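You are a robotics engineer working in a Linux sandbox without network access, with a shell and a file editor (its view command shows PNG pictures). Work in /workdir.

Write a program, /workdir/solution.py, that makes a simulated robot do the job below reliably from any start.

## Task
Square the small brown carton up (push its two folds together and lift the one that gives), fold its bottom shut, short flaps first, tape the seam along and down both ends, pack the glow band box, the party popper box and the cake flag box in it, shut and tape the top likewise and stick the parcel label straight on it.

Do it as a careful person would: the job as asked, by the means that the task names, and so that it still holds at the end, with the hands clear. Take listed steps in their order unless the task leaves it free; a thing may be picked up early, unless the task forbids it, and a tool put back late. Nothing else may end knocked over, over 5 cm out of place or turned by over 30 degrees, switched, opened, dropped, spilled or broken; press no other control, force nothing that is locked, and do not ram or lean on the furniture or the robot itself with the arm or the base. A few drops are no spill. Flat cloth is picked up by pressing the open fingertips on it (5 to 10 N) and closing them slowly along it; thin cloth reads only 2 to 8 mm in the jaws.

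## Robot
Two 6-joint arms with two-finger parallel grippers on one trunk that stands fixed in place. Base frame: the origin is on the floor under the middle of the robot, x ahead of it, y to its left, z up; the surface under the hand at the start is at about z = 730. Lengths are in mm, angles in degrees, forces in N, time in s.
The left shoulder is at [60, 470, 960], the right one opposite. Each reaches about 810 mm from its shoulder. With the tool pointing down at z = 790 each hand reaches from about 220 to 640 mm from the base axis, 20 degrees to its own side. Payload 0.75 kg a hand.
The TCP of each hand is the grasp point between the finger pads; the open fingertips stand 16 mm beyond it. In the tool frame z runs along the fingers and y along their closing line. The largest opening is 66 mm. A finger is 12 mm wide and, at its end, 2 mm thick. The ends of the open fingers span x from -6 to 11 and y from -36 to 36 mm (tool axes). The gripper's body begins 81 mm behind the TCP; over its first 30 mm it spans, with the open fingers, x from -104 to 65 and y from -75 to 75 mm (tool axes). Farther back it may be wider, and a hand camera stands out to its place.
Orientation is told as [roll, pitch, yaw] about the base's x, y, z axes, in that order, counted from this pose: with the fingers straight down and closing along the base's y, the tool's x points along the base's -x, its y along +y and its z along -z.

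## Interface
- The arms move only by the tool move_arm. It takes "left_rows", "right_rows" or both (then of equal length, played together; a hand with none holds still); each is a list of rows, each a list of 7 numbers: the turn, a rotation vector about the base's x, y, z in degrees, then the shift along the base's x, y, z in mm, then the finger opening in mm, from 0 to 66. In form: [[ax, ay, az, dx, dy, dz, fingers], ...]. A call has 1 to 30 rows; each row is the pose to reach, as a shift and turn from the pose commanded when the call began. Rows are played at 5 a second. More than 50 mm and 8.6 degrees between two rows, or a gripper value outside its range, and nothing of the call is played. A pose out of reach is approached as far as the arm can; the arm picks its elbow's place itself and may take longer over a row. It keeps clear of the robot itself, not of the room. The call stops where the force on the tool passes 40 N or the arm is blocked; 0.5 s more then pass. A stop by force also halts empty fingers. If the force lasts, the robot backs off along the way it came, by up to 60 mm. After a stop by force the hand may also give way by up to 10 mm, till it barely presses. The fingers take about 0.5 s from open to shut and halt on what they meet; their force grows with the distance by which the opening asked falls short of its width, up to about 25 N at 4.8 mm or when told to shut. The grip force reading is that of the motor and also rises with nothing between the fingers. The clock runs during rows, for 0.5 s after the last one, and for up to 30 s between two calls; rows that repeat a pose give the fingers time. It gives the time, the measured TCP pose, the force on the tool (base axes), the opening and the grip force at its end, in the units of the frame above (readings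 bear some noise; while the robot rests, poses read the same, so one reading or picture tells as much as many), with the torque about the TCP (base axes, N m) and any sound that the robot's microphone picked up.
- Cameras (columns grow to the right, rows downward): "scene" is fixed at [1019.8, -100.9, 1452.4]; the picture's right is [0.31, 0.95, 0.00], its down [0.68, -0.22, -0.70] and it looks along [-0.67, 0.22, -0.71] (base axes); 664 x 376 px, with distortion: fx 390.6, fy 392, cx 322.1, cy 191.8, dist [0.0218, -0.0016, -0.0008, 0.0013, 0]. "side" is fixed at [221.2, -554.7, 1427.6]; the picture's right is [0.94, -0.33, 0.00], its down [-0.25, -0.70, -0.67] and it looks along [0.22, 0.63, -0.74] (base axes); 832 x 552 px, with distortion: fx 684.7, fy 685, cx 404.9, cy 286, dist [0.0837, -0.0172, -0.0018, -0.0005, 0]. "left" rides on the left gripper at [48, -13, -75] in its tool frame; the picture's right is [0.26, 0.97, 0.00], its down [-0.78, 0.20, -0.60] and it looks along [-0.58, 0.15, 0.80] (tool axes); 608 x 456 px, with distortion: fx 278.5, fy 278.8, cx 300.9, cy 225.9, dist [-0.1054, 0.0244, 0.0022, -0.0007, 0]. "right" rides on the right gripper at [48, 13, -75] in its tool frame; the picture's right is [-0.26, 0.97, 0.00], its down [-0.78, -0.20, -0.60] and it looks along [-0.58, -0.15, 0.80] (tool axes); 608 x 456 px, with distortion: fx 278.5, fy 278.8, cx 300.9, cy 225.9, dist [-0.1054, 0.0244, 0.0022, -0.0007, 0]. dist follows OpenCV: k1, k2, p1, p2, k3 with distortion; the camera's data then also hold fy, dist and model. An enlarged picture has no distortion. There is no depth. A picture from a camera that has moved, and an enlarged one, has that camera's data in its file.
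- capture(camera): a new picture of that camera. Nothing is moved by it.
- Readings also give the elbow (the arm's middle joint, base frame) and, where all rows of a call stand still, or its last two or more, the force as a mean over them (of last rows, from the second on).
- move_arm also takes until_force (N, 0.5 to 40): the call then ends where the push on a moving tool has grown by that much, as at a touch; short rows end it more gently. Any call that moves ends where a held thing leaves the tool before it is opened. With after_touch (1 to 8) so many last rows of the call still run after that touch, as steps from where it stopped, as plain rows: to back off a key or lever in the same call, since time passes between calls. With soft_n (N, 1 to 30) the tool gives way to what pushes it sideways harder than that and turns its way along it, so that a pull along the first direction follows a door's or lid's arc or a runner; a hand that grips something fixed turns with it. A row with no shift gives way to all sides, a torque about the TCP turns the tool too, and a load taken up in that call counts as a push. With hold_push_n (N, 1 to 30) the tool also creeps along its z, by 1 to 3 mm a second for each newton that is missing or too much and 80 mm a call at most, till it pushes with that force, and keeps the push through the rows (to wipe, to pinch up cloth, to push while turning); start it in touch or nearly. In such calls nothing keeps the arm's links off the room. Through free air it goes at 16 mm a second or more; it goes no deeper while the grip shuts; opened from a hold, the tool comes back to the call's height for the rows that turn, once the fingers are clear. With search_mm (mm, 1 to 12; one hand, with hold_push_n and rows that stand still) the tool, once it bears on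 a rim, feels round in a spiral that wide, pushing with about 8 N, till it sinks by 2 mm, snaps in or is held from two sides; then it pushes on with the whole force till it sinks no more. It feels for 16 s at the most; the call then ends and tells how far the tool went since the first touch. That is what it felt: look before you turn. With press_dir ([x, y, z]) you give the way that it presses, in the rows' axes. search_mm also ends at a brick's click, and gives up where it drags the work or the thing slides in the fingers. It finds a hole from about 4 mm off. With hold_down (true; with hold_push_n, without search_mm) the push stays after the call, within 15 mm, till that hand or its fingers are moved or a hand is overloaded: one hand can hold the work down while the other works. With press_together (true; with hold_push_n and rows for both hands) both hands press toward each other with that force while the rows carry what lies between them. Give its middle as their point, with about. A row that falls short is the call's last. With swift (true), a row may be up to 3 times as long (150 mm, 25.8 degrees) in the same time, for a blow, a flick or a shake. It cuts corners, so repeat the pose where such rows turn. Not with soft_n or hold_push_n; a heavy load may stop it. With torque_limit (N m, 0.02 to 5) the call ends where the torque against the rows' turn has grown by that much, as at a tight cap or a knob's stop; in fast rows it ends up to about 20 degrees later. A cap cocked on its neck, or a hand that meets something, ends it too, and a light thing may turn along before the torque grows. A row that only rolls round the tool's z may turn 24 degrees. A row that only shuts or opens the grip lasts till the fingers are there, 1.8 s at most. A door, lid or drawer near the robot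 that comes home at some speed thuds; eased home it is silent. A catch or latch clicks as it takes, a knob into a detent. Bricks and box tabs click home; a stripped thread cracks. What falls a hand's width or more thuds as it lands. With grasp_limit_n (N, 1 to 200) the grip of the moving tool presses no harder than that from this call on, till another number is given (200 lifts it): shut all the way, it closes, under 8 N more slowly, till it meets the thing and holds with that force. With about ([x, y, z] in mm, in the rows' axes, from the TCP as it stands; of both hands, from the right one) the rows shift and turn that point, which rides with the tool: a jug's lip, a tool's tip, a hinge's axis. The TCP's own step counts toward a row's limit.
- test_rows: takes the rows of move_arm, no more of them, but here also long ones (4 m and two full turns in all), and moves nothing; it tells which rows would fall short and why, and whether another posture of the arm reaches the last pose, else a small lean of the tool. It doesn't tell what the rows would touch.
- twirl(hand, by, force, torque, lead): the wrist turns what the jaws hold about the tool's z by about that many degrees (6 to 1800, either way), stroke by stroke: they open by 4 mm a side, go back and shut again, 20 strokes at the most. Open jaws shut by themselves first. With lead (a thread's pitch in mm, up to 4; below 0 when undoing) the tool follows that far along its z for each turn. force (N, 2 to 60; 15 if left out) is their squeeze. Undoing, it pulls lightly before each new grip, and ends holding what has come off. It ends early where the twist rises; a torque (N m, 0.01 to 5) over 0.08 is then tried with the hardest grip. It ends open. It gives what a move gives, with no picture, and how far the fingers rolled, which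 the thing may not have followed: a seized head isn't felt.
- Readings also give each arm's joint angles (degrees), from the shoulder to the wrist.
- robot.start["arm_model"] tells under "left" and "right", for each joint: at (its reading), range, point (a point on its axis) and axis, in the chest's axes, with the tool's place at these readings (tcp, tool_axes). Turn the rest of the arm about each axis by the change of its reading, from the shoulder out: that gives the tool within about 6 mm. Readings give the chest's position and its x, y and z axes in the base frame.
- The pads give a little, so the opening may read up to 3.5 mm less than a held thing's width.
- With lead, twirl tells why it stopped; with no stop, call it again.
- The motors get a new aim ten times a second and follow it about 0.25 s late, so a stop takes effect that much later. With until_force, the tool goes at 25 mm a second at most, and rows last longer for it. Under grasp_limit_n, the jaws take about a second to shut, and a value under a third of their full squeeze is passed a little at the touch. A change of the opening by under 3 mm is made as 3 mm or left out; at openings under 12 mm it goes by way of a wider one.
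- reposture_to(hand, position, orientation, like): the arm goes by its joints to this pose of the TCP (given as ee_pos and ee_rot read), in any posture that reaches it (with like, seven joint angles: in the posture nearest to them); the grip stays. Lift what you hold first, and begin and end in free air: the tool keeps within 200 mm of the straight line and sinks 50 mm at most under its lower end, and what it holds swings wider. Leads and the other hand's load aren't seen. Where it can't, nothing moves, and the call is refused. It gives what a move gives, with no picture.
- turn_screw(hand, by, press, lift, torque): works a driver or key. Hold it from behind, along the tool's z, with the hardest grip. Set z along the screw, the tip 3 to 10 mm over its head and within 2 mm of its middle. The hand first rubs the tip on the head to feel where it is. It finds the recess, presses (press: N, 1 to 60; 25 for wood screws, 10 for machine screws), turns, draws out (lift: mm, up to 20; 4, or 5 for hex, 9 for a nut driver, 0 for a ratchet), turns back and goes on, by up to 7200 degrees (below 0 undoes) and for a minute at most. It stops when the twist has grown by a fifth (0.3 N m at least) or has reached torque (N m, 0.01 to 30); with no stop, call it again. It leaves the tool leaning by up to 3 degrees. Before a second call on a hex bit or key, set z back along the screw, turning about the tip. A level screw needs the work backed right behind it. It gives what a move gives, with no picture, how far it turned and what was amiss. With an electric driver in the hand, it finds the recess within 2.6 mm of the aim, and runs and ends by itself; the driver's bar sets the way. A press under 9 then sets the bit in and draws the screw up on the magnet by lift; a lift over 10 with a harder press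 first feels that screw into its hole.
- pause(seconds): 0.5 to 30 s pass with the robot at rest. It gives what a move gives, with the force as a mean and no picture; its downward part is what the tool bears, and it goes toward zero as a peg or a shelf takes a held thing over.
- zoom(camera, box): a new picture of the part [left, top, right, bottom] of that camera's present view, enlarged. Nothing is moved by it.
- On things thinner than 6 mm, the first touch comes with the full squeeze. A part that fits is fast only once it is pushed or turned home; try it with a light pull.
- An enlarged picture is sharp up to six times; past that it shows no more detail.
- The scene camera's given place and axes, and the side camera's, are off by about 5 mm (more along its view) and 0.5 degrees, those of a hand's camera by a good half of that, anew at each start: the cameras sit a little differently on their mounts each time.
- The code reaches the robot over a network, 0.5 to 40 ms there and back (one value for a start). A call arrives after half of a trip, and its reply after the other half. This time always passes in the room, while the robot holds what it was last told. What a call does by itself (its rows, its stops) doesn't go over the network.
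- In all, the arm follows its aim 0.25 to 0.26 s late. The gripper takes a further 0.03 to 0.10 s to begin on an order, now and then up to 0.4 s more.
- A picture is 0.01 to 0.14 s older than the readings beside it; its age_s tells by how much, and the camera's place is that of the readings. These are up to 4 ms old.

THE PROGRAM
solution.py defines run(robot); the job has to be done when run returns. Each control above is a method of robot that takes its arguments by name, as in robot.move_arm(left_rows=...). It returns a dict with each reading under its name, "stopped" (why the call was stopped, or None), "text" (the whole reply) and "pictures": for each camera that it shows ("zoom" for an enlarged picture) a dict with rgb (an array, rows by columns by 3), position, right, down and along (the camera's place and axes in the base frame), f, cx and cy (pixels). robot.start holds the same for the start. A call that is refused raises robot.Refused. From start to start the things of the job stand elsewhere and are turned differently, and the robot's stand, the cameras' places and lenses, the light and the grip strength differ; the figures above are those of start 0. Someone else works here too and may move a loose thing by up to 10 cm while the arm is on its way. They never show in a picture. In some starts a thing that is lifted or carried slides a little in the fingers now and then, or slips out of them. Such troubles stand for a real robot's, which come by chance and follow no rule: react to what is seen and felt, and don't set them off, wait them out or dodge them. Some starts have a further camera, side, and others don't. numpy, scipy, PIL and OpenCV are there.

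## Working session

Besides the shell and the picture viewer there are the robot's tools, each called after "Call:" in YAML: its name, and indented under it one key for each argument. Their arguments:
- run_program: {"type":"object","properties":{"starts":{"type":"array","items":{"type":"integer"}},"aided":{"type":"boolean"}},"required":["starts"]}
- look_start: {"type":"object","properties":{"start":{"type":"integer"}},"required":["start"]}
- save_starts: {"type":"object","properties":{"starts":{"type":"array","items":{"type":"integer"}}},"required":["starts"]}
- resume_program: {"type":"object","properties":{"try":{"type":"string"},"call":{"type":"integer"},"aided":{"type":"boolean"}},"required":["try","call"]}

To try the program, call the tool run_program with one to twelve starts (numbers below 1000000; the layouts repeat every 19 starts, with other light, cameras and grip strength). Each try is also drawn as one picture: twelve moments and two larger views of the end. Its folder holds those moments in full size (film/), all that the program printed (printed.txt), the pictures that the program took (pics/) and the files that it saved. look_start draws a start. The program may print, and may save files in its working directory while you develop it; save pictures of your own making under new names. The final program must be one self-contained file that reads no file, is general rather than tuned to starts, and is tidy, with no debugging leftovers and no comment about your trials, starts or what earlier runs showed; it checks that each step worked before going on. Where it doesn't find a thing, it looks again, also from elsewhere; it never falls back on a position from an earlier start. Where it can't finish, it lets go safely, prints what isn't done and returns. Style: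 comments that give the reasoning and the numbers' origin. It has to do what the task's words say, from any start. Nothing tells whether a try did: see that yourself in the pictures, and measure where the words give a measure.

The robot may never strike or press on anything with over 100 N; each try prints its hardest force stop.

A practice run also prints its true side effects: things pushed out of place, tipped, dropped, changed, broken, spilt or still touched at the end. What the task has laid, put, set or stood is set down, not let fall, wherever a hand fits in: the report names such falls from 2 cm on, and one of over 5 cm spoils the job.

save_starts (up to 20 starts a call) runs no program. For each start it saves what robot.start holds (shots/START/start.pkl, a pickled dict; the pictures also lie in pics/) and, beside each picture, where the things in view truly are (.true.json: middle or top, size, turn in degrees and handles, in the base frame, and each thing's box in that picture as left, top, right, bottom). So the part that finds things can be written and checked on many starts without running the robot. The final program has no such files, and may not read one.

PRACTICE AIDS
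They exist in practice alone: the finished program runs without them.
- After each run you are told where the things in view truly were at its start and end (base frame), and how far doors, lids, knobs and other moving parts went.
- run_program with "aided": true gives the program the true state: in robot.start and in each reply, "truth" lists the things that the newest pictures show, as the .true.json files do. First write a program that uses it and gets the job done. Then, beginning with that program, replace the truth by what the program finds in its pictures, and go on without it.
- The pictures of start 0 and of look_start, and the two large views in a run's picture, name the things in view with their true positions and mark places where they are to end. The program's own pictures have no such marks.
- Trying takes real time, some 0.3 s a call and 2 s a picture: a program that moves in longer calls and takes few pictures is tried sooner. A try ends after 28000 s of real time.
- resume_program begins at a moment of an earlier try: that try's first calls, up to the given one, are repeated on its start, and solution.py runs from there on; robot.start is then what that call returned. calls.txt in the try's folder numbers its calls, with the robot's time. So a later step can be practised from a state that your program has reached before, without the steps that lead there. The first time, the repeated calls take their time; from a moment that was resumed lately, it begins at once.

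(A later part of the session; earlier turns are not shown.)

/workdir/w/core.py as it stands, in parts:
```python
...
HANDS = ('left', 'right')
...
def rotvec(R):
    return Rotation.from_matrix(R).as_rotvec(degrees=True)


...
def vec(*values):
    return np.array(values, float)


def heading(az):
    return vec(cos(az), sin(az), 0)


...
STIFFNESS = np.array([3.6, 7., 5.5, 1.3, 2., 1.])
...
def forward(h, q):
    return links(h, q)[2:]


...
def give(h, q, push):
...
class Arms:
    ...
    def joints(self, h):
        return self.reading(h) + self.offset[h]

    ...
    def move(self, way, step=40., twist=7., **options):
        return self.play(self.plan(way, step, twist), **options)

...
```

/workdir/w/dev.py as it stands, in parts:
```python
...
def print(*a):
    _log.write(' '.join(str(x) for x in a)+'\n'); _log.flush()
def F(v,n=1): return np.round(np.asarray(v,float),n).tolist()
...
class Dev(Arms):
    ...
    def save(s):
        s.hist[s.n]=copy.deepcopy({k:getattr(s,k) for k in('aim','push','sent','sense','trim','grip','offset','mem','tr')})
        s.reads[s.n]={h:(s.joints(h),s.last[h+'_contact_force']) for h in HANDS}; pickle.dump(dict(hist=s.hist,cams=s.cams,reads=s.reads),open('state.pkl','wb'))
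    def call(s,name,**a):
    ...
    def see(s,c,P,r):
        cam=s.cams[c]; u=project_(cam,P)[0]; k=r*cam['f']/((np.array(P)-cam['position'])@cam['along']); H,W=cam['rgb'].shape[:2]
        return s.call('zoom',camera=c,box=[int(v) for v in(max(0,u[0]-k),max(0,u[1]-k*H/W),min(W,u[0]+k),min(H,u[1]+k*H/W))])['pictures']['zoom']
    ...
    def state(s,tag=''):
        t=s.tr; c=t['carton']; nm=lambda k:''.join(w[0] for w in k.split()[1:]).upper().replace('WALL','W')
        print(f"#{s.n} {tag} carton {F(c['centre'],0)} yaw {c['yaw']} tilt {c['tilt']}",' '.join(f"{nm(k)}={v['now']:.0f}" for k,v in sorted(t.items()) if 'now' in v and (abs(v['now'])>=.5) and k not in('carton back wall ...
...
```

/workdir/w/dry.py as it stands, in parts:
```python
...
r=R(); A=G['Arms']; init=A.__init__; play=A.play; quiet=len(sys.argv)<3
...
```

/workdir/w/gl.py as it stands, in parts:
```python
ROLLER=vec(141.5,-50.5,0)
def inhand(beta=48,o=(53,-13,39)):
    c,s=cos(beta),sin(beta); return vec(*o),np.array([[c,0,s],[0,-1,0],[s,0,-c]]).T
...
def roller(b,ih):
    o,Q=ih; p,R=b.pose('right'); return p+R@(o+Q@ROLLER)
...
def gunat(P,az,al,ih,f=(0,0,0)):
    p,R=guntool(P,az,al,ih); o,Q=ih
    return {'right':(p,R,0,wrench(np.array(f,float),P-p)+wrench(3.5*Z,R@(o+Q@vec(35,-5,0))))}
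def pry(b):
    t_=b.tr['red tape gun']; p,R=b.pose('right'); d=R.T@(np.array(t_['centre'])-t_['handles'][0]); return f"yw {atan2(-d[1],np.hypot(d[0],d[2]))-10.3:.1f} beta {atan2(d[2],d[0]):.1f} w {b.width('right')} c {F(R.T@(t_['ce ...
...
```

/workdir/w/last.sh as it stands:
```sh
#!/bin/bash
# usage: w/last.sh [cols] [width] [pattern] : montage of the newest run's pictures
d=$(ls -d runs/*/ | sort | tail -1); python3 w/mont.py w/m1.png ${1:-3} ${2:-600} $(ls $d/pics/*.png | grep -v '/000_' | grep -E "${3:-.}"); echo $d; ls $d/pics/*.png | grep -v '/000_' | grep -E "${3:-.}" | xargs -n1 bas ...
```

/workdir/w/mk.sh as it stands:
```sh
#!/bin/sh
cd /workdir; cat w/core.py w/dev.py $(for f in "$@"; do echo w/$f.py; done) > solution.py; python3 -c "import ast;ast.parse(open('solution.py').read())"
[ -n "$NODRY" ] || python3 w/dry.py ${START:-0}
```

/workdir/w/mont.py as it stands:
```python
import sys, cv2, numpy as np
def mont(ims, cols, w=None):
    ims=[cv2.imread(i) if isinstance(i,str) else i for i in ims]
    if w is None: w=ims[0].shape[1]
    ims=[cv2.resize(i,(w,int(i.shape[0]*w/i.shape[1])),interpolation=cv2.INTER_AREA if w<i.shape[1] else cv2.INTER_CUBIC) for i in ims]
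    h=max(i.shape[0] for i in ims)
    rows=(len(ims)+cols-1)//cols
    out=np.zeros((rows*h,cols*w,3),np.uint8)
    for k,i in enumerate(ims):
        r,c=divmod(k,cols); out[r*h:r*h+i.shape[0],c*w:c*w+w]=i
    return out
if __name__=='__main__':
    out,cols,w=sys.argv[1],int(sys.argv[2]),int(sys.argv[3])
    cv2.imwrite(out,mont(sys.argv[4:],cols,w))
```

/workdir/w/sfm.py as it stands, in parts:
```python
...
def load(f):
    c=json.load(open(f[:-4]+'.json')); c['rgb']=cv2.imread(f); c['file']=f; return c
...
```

Call:
resume_program:
  try: "057_start0"
  call: 136
  aided: true

```text
start 0: the program ran to its end; ended at 224 s after 17 calls; force stops 0; side effects: ship carton back bottom is still touched; ship carton front bottom is still touched; ship gun is still touched; picture: runs/058_start0/film.png
truly, at the start (base frame, mm): small brown carton middle [415.0, 80.0, 732.0], turned -111.0 degrees; glow band box middle [407.0, -246.0, 757.0], turned -5.0 degrees; small brown carton inside top [373.0, 96.0, 808.0], turned -111.0 degrees; party popper box middle [438.0, 362.0, 760.0], turned -93.0 degrees; cake flag box middle [353.0, 366.0, 755.0], turned -93.0 degrees; parcel label middle [553.0, 355.0, 814.0], turned -93.0 degrees; small brown carton back wall middle [361.0, -60.0, 741.0], turned to 178.0 degrees (shut 90.0, open 0.0); small brown carton right wall middle [348.0, -93.0, 734.0], turned to 2.0 degrees (shut 90.0, open 0.0); small brown carton back bottom flap middle [278.0, -28.0, 741.0], turned to 0.0 degrees (shut 90.0, open 0.0); small brown carton back top flap middle [444.0, -92.0, 741.0], turned to 0.0 degrees (shut 90.0, open 0.0); small brown carton right bottom flap middle [269.0, -62.0, 734.0], turned to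 -0.0 degrees (shut 90.0, open 0.0); small brown carton right top flap middle [427.0, -124.0, 734.0], turned to -0.0 degrees (shut 90.0, open 0.0); order board middle [478.0, 360.0, 734.0], turned -93.0 degrees; label feeder middle [579.0, 354.0, 776.0], turned -93.0 degrees; yellow birthday t-shirt middle [400.0, 619.0, 758.0], its own corners (two of the hem, then the upper outer ends) [[337.0, 637.0, 732.0], [366.0, 550.0, 732.0], [396.0, 523.0, 731.0], [356.0, 701.0, 731.0]], the middle of its top edge [500.0, 598.0, 732.0], 20% lying open; small brown carton front bottom flap middle [332.0, 112.0, 732.0], turned to 0.0 degrees (shut 90.0, open 0.0)
truly, at the end (base frame, mm): small brown carton middle [345.0, 29.0, 856.0], turned -84.0 degrees; glow band box middle [407.0, -246.0, 757.0], turned -5.0 degrees; small brown carton inside top [421.0, 38.0, 901.0], turned -84.0 degrees; party popper box middle [438.0, 362.0, 760.0], turned -93.0 degrees; cake flag box middle [353.0, 366.0, 755.0], turned -93.0 degrees; parcel label middle [553.0, 355.0, 814.0], turned -93.0 degrees; small brown carton left bottom flap middle [412.0, 108.0, 903.0], turned to 90.0 degrees (shut 90.0, open 0.0); small brown carton left wall middle [410.0, 146.0, 856.0], turned to 87.4 degrees (shut 90.0, open 0.0); small brown carton front bottom flap middle [383.0, 34.0, 907.0], turned to 90.3 degrees (shut 90.0, open 0.0); red tape gun middle [472.0, -373.0, 948.0], turned 67.0 degrees; small brown carton back bottom flap middle [460.0, 35.0, 907.0], turned to 90.3 degrees (shut 90.0, open 0.0); small brown carton back wall middle [498.0, 40.0, 856.0], turned to 92.6 degrees (shut 90.0, open 0.0); small brown carton left top flap middle [410.0, 146.0, 771.0], turned to -0.0 degrees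 (shut 90.0, open 0.0); small brown carton right bottom flap middle [431.0, -39.0, 903.0], turned to 90.0 degrees (shut 90.0, open 0.0); small brown carton front top flap middle [342.0, 29.0, 768.0], turned to -3.6 degrees (shut 90.0, open 0.0); small brown carton back top flap middle [495.0, 39.0, 768.0], turned to 4.7 degrees (shut 90.0, open 0.0)
truly, parts that move: small brown carton back wall turns from 90 (shut) to 0 (open) degrees: 178 at the start, 92.6 to 178 on the way, 92.6 at the end; small brown carton right wall turns from 90 (shut) to 0 (open) degrees: 2 at the start, 2 to 87.4 on the way, 87.4 at the end; small brown carton back bottom flap turns from 90 (shut) to 0 (open) degrees: 0 at the start, 0 to 90.3 on the way, 90.3 at the end; small brown carton back top flap turns from 90 (shut) to 0 (open) degrees: 0 at the start, 0 to 4.7 on the way, 4.7 at the end; small brown carton right bottom flap turns from 90 (shut) to 0 (open) degrees: -0 at the start, -0 to 90 on the way, 90 at the end; small brown carton right top flap turns from 90 (shut) to 0 (open) degrees: -0 at the start, -0 to -0 on the way, -0 at the end; small brown carton front bottom flap turns from 90 (shut) to 0 (open) degrees: 0 at the start, 0 to 90.3 on the way, 90.3 at the end; small brown carton left bottom flap turns from 90 (shut) to 0 (open) degrees: 90 at the start, 90 to 90 on the way, 90 at the end
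```

```bash
cd /workdir; cat $(ls -d runs/*/ | tail -1)log.txt; w/last.sh 3 520 zoom
```

```text
#137 SOUND heard: snap
#138  carton [339.0, 28.0, 856.0] yaw -85.0 tilt 90 BBF=90 BTF=2 FBF=90 FTF=-1 LBF=90 LW=87 RBF=90 RW=87
#138 end roller [-116.8, 0.1, 57.1] e [0.0, -2.7, -3.0] F [12.0, 1.0, -4.0] yw 1.5 beta 51.0 w 22.0 c [53.0, -20.0, 50.0] [4.0, 32.0, 86.0, 61.0, 112.0, 152.0]
#140  carton [339.0, 28.0, 856.0] yaw -85.0 tilt 90 BBF=90 BTF=2 FBF=90 FTF=-2 LBF=90 LW=87 RBF=90 RW=87
#140 corner roller [-120.1, -1.1, 58.6] e [-0.3, 1.5, 3.0] F [-4.0, -2.0, -1.0] yw 0.5 beta 50.9 w 21.8 c [54.0, -18.0, 50.0] [2.0, 39.0, 88.0, 64.0, 116.0, 138.0]
#141 SOUND heard: rip
#142  carton [339.0, 28.0, 856.0] yaw -85.0 tilt 90 BBF=90 BTF=3 FBF=90 FTF=-2 LBF=90 LW=87 RBF=90 RW=87
#142 25 roller [-121.5, 1.4, 45.2] e [0.4, -1.2, 7.0] F [-8.0, -11.0, 5.0] yw 3.9 beta 50.1 w 22.5 c [54.0, -21.0, 48.0] [1.0, 42.0, 88.0, 63.0, 115.0, 133.0]
#144  carton [341.0, 29.0, 856.0] yaw -85.0 tilt 90 BBF=90 BTF=3 FBF=90 FTF=-2 LBF=90 LW=87 RBF=90 RW=87
#144 50 roller [-120.8, 3.5, 34.2] e [1.4, -1.7, 13.1] F [-12.0, -10.0, 9.0] yw 6.8 beta 49.9 w 23.5 c [53.0, -24.0, 47.0] [1.0, 44.0, 88.0, 62.0, 114.0, 128.0]
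#146  carton [345.0, 29.0, 856.0] yaw -84.0 tilt 90 BBF=90 BTF=3 FBF=90 FTF=-4 LBF=90 LW=87 RBF=90 RW=87
#146 70 roller [-119.1, 4.6, 9.1] e [2.1, 0.4, 9.8] F [-10.0, -7.0, 5.0] yw 1.7 beta 41.7 w 26.2 c [60.0, -19.0, 41.0] [1.0, 47.0, 87.0, 61.0, 112.0, 126.0]
#147 SOUND heard: snap
#148  carton [345.0, 29.0, 856.0] yaw -84.0 tilt 90 BBF=90 BTF=3 FBF=90 FTF=-4 LBF=90 LW=87 RBF=90 RW=87
#148 off roller [-155.6, 0.7, -16.2] e [1.2, -2.3, 0.4] F [-10.0, 2.0, -0.0] yw -7.6 beta 28.0 w 22.8 c [72.0, -8.0, 25.0] [-3.0, 49.0, 86.0, 57.0, 114.0, 130.0]
#150  carton [345.0, 29.0, 856.0] yaw -84.0 tilt 90 BBF=90 BTF=3 FBF=90 FTF=-4 LBF=90 LW=87 RBF=90 RW=87
#150 off roller [-215.4, -0.6, -17.1] e [0.1, -1.9, 0.6] F [-12.0, 3.0, -0.0] yw -7.3 beta 27.5 w 22.8 c [73.0, -8.0, 24.0] [-10.0, 50.0, 83.0, 52.0, 119.0, 129.0]
#152  carton [345.0, 29.0, 856.0] yaw -84.0 tilt 90 BBF=90 BTF=5 FBF=90 FTF=-4 LBF=90 LW=87 RBF=90 RW=87
#152 off roller [-265.2, -1.0, 21.9] e [-0.3, -1.9, -1.1] F [-2.0, 1.0, -10.0] yw -3.9 beta 28.8 w 20.8 c [75.0, -12.0, 22.0] [-14.0, 44.0, 80.0, 49.0, 126.0, 136.0]
#153  carton [345.0, 29.0, 856.0] yaw -84.0 tilt 90 BBF=90 BTF=5 FBF=90 FTF=-4 LBF=90 LW=87 RBF=90 RW=87
#153 off roller [-265.2, -1.0, 21.9] e [-0.3, -1.9, -1.1] F [-2.0, 1.0, -10.0] yw -3.9 beta 28.8 w 20.8 c [75.0, -12.0, 22.0] [-14.0, 44.0, 80.0, 49.0, 126.0, 136.0]
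runs/058_start0/
165_zoom.png 168_zoom.png 170_zoom.png 172_zoom.png 174_zoom.png 176_zoom.png 178_zoom.png 181_zoom.png 183_zoom.png 184_zoom.png 
```

View /workdir/w/m1.png

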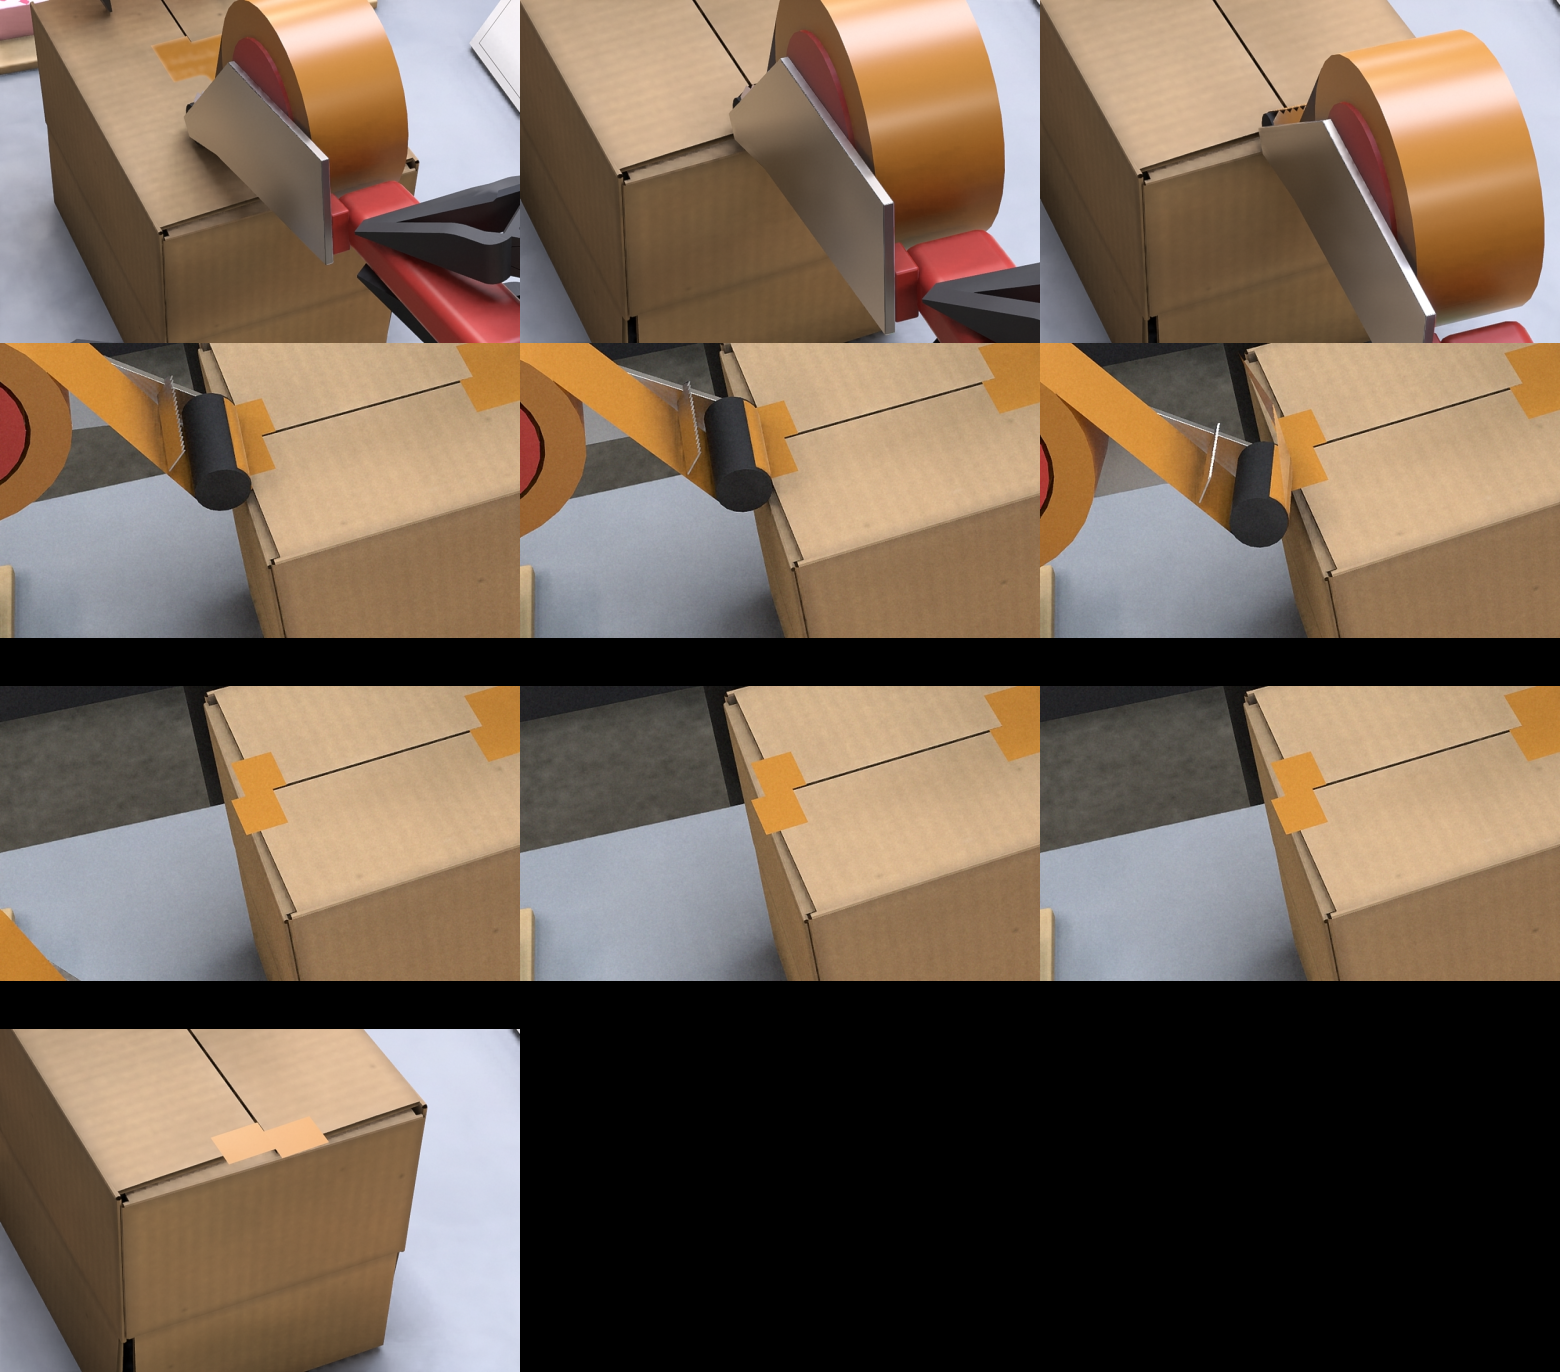

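```bash
cd /workdir
cat > /tmp/t.py <<'E'
import pickle
exec(open('w/core.py').read()); exec(open('w/gl.py').read())
ih=inhand(52,(51,-17,51)); o,Q=ih
def jac(h,q,at):
    p,R=forward(h,q); P=p+R@at
    return np.array([(lambda p1,R1:(p1+R1@at-P)/1000)(*forward(h,q+s)) for s in np.eye(6)*.01])/np.radians(.01)
for run,ns in(('057_start0',(128,132,134,136)),('058_start0',(138,140,142,144,146,148,150))):
  d=pickle.load(open(f'runs/{run}/state.pkl','rb'))
  for n in ns:
    H=d['hist'][n]; q=d['reads'][n]['right'][0]; aim=H['aim']['right']; h='right'
    tau=STIFFNESS*(aim+give(h,aim,H['push'][h])-q)-jac(h,q,o+Q@vec(35,-5,0))@(3.5*Z)
    J=jac(h,q,o+Q@ROLLER); W=1/vec(.3,.9,.8,.15,.2,.1)
    f=np.linalg.lstsq(J*W[:,None],tau*W,rcond=None)[0]
    print(n,np.round(f,1),np.round(tau,2),np.round(tau-J@f,2),np.round(H['sense'][h],1))
print(np.round(np.linalg.inv(J.T@np.diag(np.radians(1)/STIFFNESS)@J)/1000,2)); print(np.round(J.T@np.diag(np.radians(1)/STIFFNESS)@J*1000,2))
print(np.round(J,2))
E
python3 /tmp/t.py
```

```text
128 [1.5 1.1 2.6] [-0.3   1.15 -0.28  0.64 -0.27 -1.16] [-0.09  2.15  0.53 -0.54  0.02 -0.72] [-1.  1. -1.  1.  1.  1.]
132 [ 1.3  1.7 -0.1] [-0.15 -1.62  3.57  0.27 -0.77 -0.22] [-0.05 -1.65  3.94 -0.03 -0.09 -0.11] [ 1.  1. -1.  1. -1.  1.]
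134 [ 0.9  0.6 -7.5] [-0.22  0.54  3.87 -1.61 -1.39  1.97] [ 0.06 -3.23  2.11  0.82 -0.03  1.05] [ 1.  1.  1. -1. -1. -1.]
136 [ 0.   2.  -6.9] [ 0.75  0.79  2.07 -1.1  -1.14  1.84] [ 0.05 -2.21  0.75  0.83  0.15  1.07] [-1. -1.  1. -1.  1. -1.]
138 [-0.2  2.1 -5.5] [ 0.85  2.14  0.81 -0.74 -0.73  1.46] [ 0.01 -0.03 -0.22  0.69  0.29  0.87] [-1.  -1.   0.8 -1.   1.  -1. ]
140 [ 0.6  5.  -2.5] [ 1.58  0.17  0.91 -0.13 -1.14  0.04] [-0.01 -0.73  0.74 -0.1  -0.11 -0.13] [-1.  1.  1.  1.  1. -1.]
142 [ 1.  10.4 -9.5] [ 3.46  1.8   0.58 -0.64 -2.48  2.05] [ 0.03 -1.67 -0.34  0.69  0.72  1.03] [ 1.   1.   0.3 -1.  -1.  -1. ]
144 [  2.5  12.6 -16.4] [ 3.7   5.61  1.52 -1.11 -3.69  4.29] [ 0.   -0.37  0.16  1.54  1.95  2.31] [ 1.  1. -1. -1. -1. -1.]
146 [  1.6   9.2 -14.4] [ 2.82  3.69  2.27 -0.87 -2.59  4.24] [ 0.   -1.59  1.03  1.59  2.15  2.46] [ 1.  1. -1. -1. -1. -1.]
148 [ 0.7  3.4 -1.7] [ 1.   -2.46  2.53 -0.15 -1.19 -0.31] [-0.01 -3.    2.52 -0.3  -0.45 -0.42] [-1.  1. -1. -1.  1. -1.]
150 [ 0.7  2.6 -0.7] [ 0.76 -0.95  1.14  0.03 -0.84 -0.47] [-0.02 -1.13  1.18 -0.31 -0.41 -0.45] [-1.  1. -1. -1.  1. -1.]
[[ 0.51  0.11 -0.13]
 [ 0.11  1.24 -0.26]
 [-0.13 -0.26  0.54]]
[[ 2.09 -0.08  0.46]
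 [-0.08  0.9   0.41]
 [ 0.46  0.41  2.17]]
[[-0.29  0.37  0.  ]
 [-0.12  0.02 -0.32]
 [-0.26  0.04 -0.05]
 [ 0.26  0.12  0.25]
 [-0.25 -0.02  0.29]
 [-0.03 -0.03 -0.14]]
```

```bash
cd /workdir; ls runs/058_start0; tail -c 900 runs/058_start0/calls.txt; cat runs/058_start0/pics/176_zoom.json | head -c 600; grep -l Mv runs/*/log.txt
```

```text
calls.txt
film
film.png
log.txt
pics
printed.txt
solution.py
state.pkl
 s zoom
109 159.4 s move_arm
110 160.7 s move_arm
111 161.7 s move_arm
112 161.7 s zoom
113 163.2 s reposture_to
114 166.2 s move_arm
115 167.3 s move_arm
116 168.7 s move_arm
117 169.8 s move_arm
118 170.9 s move_arm
119 172.1 s move_arm
120 173.5 s move_arm
121 174.3 s move_arm
122 180.0 s move_arm
123 181.0 s move_arm
124 181.0 s capture
125 182.2 s move_arm
126 188.9 s move_arm
127 195.2 s move_arm
128 195.3 s zoom
129 197.0 s move_arm
130 198.2 s move_arm
131 199.5 s move_arm
132 199.6 s zoom
133 201.5 s move_arm
134 201.6 s zoom
135 205.2 s move_arm
136 205.3 s zoom
137 208.4 s move_arm
138 208.5 s zoom
139 212.1 s move_arm
140 212.1 s zoom
141 214.0 s move_arm
142 214.1 s zoom
143 216.0 s move_arm
144 216.1 s zoom
145 217.6 s move_arm
146 217.7 s zoom
147 219.4 s move_arm
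148 219.4 s zoom
149 222.0 s move_arm
150 222.0 s zoom
151 224.2 s move_arm
152 224.2 s zoom
153 224.3 s zoom
{"position": [1019.8, -100.9, 1452.4], "right": [0.3091, 0.951, 0.0], "down": [0.6796, -0.2209, -0.6995], "along": [-0.6652, 0.2162, -0.7146], "f": 2236.1, "cx": 784.2, "cy": 215.5, "age_s": 0.071}runs/040_start0/log.txt
runs/041_start0/log.txt
runs/042_start0/log.txt
runs/043_start0/log.txt
runs/044_start0/log.txt
runs/046_start0/log.txt
runs/047_start0/log.txt
```

```bash
cd /workdir; python3 - <<'E'
s=open('w/dev.py').read()
s=s.replace("s.reads[s.n]={h:(s.joints(h),s.last[h+'_contact_force']) for h in HANDS}","s.reads[s.n]={h:(s.joints(h),s.last[h+'_contact_force'],s.last[h+'_moment']) for h in HANDS}")
open('w/dev.py','w').write(s)
E
cat > w/e33.py <<'E'
def run(robot):
    b=Dev(robot,resume=('057_start0',132)); c=vec(415,31,856); az=95; u=heading(az); v=heading(az-90)
    b.ih=ih=inhand(52,(51,-17,51)); T=c+(52.5+12)*Z
    def st(t,cam='scene'):
        b.see(cam,T-70*u-20*Z,150); r=roller(b,ih)-c
        print(f'#{b.n}',t,'roller',F([r@u,r@v,r[2]]),'F',F(b.last['right_contact_force'],0),pry(b),F(b.tr['carton']['centre'],0))
    at=lambda P,al,f=(0,0,0):gunat(P,269,al,ih,f)
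    E=c+52.5*Z-113.5*u
    for d in(4,10,16): b.move([at(T+15*u-d*Z,15,-6*Z)],step=3); st(d)
    b.move([at(T-40*u-16*Z,15,-6*Z)],step=5); st('-40')
    b.move([at(T-100*u-16*Z,15,-6*Z)],step=5); st('-100')
    b.move([at(T-112*u-10*Z,15,-4*Z),at(E-22*u+5*Z,12),at(E-22*u-12*Z,5)],step=4,twist=3); st('corner')
    b.move([at(E-10*u-12*Z,5,7*u)],step=3); st('in')
    for s in(30,50,70): b.move([at(E-9*u-s*Z,5,7*u)],step=4); st(s)
    b.move([at(E-40*u-70*Z,5)],step=6); st('off')
    b.move([at(E-100*u-70*Z,5)],step=6); st('off'); st('off','side')
E
w/mk.sh gl e33
```

```text
dry ok 25
```

Call:
resume_program:
  try: "057_start0"
  call: 132
  aided: true

```text
start 0: the program ran to its end; ended at 226 s after 25 calls; force stops 0; side effects: ship carton back bottom is still touched; ship carton front bottom is still touched; ship gun is still touched; picture: runs/059_start0/film.png
truly, at the start (base frame, mm): small brown carton middle [415.0, 80.0, 732.0], turned -111.0 degrees; glow band box middle [407.0, -246.0, 757.0], turned -5.0 degrees; small brown carton inside top [373.0, 96.0, 808.0], turned -111.0 degrees; party popper box middle [438.0, 362.0, 760.0], turned -93.0 degrees; cake flag box middle [353.0, 366.0, 755.0], turned -93.0 degrees; parcel label middle [553.0, 355.0, 814.0], turned -93.0 degrees; small brown carton back wall middle [361.0, -60.0, 741.0], turned to 178.0 degrees (shut 90.0, open 0.0); small brown carton right wall middle [348.0, -93.0, 734.0], turned to 2.0 degrees (shut 90.0, open 0.0); small brown carton back bottom flap middle [278.0, -28.0, 741.0], turned to 0.0 degrees (shut 90.0, open 0.0); small brown carton back top flap middle [444.0, -92.0, 741.0], turned to 0.0 degrees (shut 90.0, open 0.0); small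 brown carton right bottom flap middle [269.0, -62.0, 734.0], turned to -0.0 degrees (shut 90.0, open 0.0); small brown carton right top flap middle [427.0, -124.0, 734.0], turned to -0.0 degrees (shut 90.0, open 0.0); order board middle [478.0, 360.0, 734.0], turned -93.0 degrees; label feeder middle [579.0, 354.0, 776.0], turned -93.0 degrees; yellow birthday t-shirt middle [400.0, 619.0, 758.0], its own corners (two of the hem, then the upper outer ends) [[337.0, 637.0, 732.0], [366.0, 550.0, 732.0], [396.0, 523.0, 731.0], [356.0, 701.0, 731.0]], the middle of its top edge [500.0, 598.0, 732.0], 20% lying open; small brown carton front bottom flap middle [332.0, 112.0, 732.0], turned to 0.0 degrees (shut 90.0, open 0.0)
truly, at the end (base frame, mm): small brown carton middle [339.0, 28.0, 856.0], turned -85.0 degrees; glow band box middle [407.0, -246.0, 757.0], turned -5.0 degrees; small brown carton inside top [416.0, 35.0, 901.0], turned -85.0 degrees; party popper box middle [438.0, 362.0, 760.0], turned -93.0 degrees; cake flag box middle [353.0, 366.0, 755.0], turned -93.0 degrees; parcel label middle [553.0, 355.0, 814.0], turned -93.0 degrees; small brown carton left bottom flap middle [408.0, 105.0, 903.0], turned to 90.0 degrees (shut 90.0, open 0.0); small brown carton left wall middle [407.0, 143.0, 856.0], turned to 87.4 degrees (shut 90.0, open 0.0); small brown carton front bottom flap middle [377.0, 32.0, 907.0], turned to 90.3 degrees (shut 90.0, open 0.0); red tape gun middle [431.0, -317.0, 899.0], turned 91.0 degrees; small brown carton back bottom flap middle [455.0, 31.0, 907.0], turned to 90.3 degrees (shut 90.0, open 0.0); small brown carton back wall middle [493.0, 34.0, 856.0], turned to 92.6 degrees (shut 90.0, open 0.0); small brown carton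 left top flap middle [407.0, 143.0, 772.0], turned to -0.0 degrees (shut 90.0, open 0.0); small brown carton right bottom flap middle [423.0, -42.0, 903.0], turned to 90.0 degrees (shut 90.0, open 0.0); tape gun board middle [459.0, -341.0, 734.0], turned -95.0 degrees; small brown carton front top flap middle [338.0, 28.0, 768.0], turned to -1.6 degrees (shut 90.0, open 0.0)
truly, parts that move: small brown carton back wall turns from 90 (shut) to 0 (open) degrees: 178 at the start, 92.6 to 178 on the way, 92.6 at the end; small brown carton right wall turns from 90 (shut) to 0 (open) degrees: 2 at the start, 2 to 87.4 on the way, 87.4 at the end; small brown carton back bottom flap turns from 90 (shut) to 0 (open) degrees: 0 at the start, 0 to 90.3 on the way, 90.3 at the end; small brown carton back top flap turns from 90 (shut) to 0 (open) degrees: 0 at the start, 0 to 2.6 on the way, 2.6 at the end; small brown carton right bottom flap turns from 90 (shut) to 0 (open) degrees: -0 at the start, -0 to 90 on the way, 90 at the end; small brown carton right top flap turns from 90 (shut) to 0 (open) degrees: -0 at the start, -0 to -0 on the way, -0 at the end; small brown carton front bottom flap turns from 90 (shut) to 0 (open) degrees: 0 at the start, 0 to 90.3 on the way, 90.3 at the end; small brown carton left bottom flap turns from 90 (shut) to 0 (open) degrees: 90 at the start, 90 to 90 on the way, 90 at the end
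```

```bash
cd /workdir; cat $(ls -d runs/*/ | tail -1)log.txt; w/last.sh 4 400 zoom
```

```text
#133 SOUND heard: rip
#134 4 roller [14.3, -1.0, 61.2] F [12.0, 4.0, -1.0] yw 1.2 beta 54.2 w 21.8 c [49.0, -19.0, 53.0] [339.0, 28.0, 856.0]
#136 10 roller [14.1, 0.2, 58.4] F [3.0, 0.0, 5.0] yw 1.5 beta 54.4 w 22.0 c [49.0, -19.0, 54.0] [339.0, 28.0, 856.0]
#138 16 roller [13.8, 1.5, 53.4] F [3.0, -0.0, 5.0] yw 3.7 beta 54.4 w 22.2 c [49.0, -21.0, 53.0] [339.0, 28.0, 856.0]
#139 SOUND heard: rip
#140 -40 roller [-40.4, -0.3, 50.2] F [12.0, 3.0, -2.0] yw 4.4 beta 54.4 w 22.5 c [49.0, -22.0, 53.0] [339.0, 28.0, 856.0]
#141 SOUND heard: rip, rip
#142 -100 roller [-100.8, -1.0, 49.6] F [12.0, 2.0, -3.0] yw 4.6 beta 54.3 w 22.5 c [50.0, -22.0, 53.0] [339.0, 28.0, 856.0]
#143 SOUND heard: rip
#144 corner roller [-136.6, 1.1, 43.2] F [1.0, 1.0, -1.0] yw -0.3 beta 53.7 w 21.8 c [52.0, -17.0, 54.0] [339.0, 28.0, 856.0]
#145 SOUND heard: rip
#146 in roller [-125.1, -0.4, 40.7] F [7.0, -8.0, -7.0] yw -2.4 beta 53.6 w 22.5 c [52.0, -15.0, 53.0] [339.0, 28.0, 856.0]
#147 SOUND heard: rip
#148 30 roller [-124.3, -0.5, 22.4] F [-9.0, -7.0, -1.0] yw -3.5 beta 54.3 w 22.5 c [51.0, -14.0, 54.0] [339.0, 28.0, 856.0]
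#150 50 roller [-123.7, 0.3, 4.6] F [-11.0, -7.0, 2.0] yw -4.2 beta 54.6 w 22.5 c [52.0, -13.0, 55.0] [339.0, 28.0, 856.0]
#152 70 roller [-123.6, 0.3, -15.6] F [-11.0, -8.0, 1.0] yw -4.1 beta 54.1 w 22.5 c [52.0, -13.0, 54.0] [339.0, 28.0, 856.0]
#154 off roller [-155.2, 0.4, -14.0] F [-11.0, 2.0, -0.0] yw -4.0 beta 54.0 w 22.5 c [52.0, -14.0, 54.0] [339.0, 28.0, 856.0]
#155 SOUND heard: snap
#156 off roller [-214.4, -0.1, -15.8] F [-12.0, 3.0, -0.0] yw -3.9 beta 54.1 w 22.5 c [52.0, -14.0, 54.0] [339.0, 28.0, 856.0]
#157 off roller [-214.4, -0.1, -15.8] F [-12.0, 3.0, -0.0] yw -3.9 beta 54.1 w 22.5 c [52.0, -14.0, 54.0] [339.0, 28.0, 856.0]
runs/059_start0/
161_zoom.png 163_zoom.png 165_zoom.png 167_zoom.png 170_zoom.png 172_zoom.png 174_zoom.png 176_zoom.png 179_zoom.png 181_zoom.png 183_zoom.png 185_zoom.png 187_zoom.png 188_zoom.png 
```

View /workdir/w/m1.png

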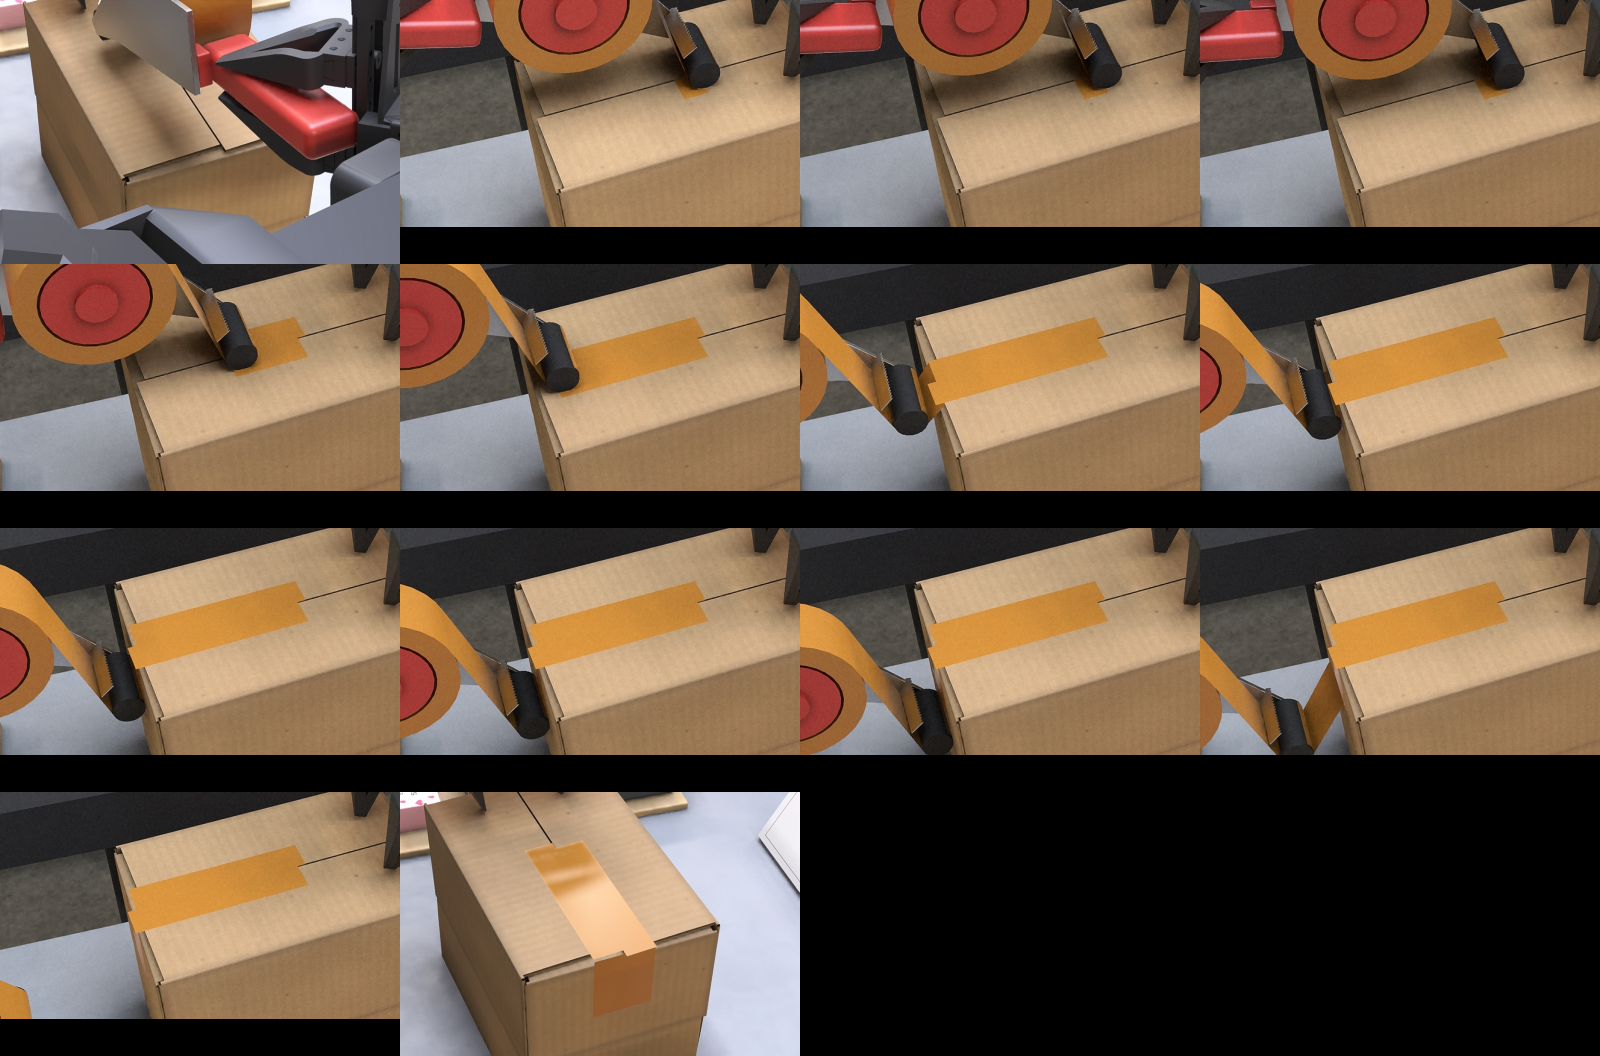

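```bash
cd /workdir
python3 w/mont.py w/m1.png 2 800 runs/059_start0/pics/{183,185,187,188}_zoom.png
cat > /tmp/t.py <<'E'
import pickle
exec(open('w/core.py').read()); exec(open('w/gl.py').read())
d=pickle.load(open(f'runs/059_start0/state.pkl','rb')); h='right'
def J6(h,q):
    p,R=forward(h,q); moved=[forward(h,q+s) for s in np.eye(6)*.01]
    return np.array([np.r_[(p1-p)/1000,np.radians(rotvec(R1@R.T))] for p1,R1 in moved])/np.radians(.01)
A=[];B=[]
for n in range(134,158,2):
    H=d['hist'][n]; q,f,m=d['reads'][n][h]; q=q-H['offset'][h]; tau=-J6(h,q)@np.r_[f,m]; dq=H['sent'][h]-q
    print(n,np.round(tau,2),np.round(dq,2)); A.append(dq);B.append(tau)
A=np.array(A);B=np.array(B)
for j in range(6): print(j,np.round(np.polyfit(A[:,j],B[:,j],1),2))
E
python3 /tmp/t.py
```

```text
134 [ 2.14 -1.    1.89 -1.25  1.7   0.25] [-0.23 -2.38  0.44 -0.29 -0.53  0.72]
136 [ 0.75  1.92  1.57 -1.63 -0.47  0.31] [-0.13 -0.05  0.25 -0.4  -0.45  1.04]
138 [ 0.91  2.25  1.7  -1.8  -0.58  0.36] [-0.02 -0.12  0.33 -0.5  -0.51  1.22]
140 [ 2.23 -1.14  2.03 -1.33  2.29  0.37] [-0.14 -2.38  0.08 -0.5   0.16  1.35]
142 [ 1.93 -1.51  1.84 -0.99  2.3   0.28] [-0.17 -2.5   0.31 -0.36 -0.01  1.02]
144 [-0.23 -0.36  0.1   0.42  0.9  -0.36] [-0.14 -0.62  0.14  1.06  0.69 -1.16]
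146 [ 3.79 -2.64  0.43  1.44  1.52 -0.45] [ 1.05 -2.73  0.1   1.73 -0.01 -1.18]
148 [ 0.78 -0.85 -2.24  2.08 -1.2  -0.42] [ 1.07 -0.71 -0.55  1.14  0.03 -1.94]
150 [ 0.67 -0.11 -2.36  2.08 -1.79 -0.42] [ 0.95 -0.79 -0.35  1.08 -0.25 -2.03]
152 [ 0.85 -0.42 -2.46  2.13 -1.73 -0.42] [ 0.94 -0.49 -0.68  1.14  0.06 -1.93]
154 [-1.99 -0.7  -2.4   1.39 -0.49 -0.23] [-0.13 -0.71 -0.51  0.55  0.37 -1.22]
156 [-1.79 -0.73 -2.43  1.3  -0.36 -0.24] [-0.22 -0.77 -0.71  0.57  0.67 -1.04]
0 [0.93 0.62]
1 [1.06 0.81]
2 [4.42 0.23]
3 [ 1.8  -0.46]
4 [0.2  0.17]
5 [0.25 0.03]
```

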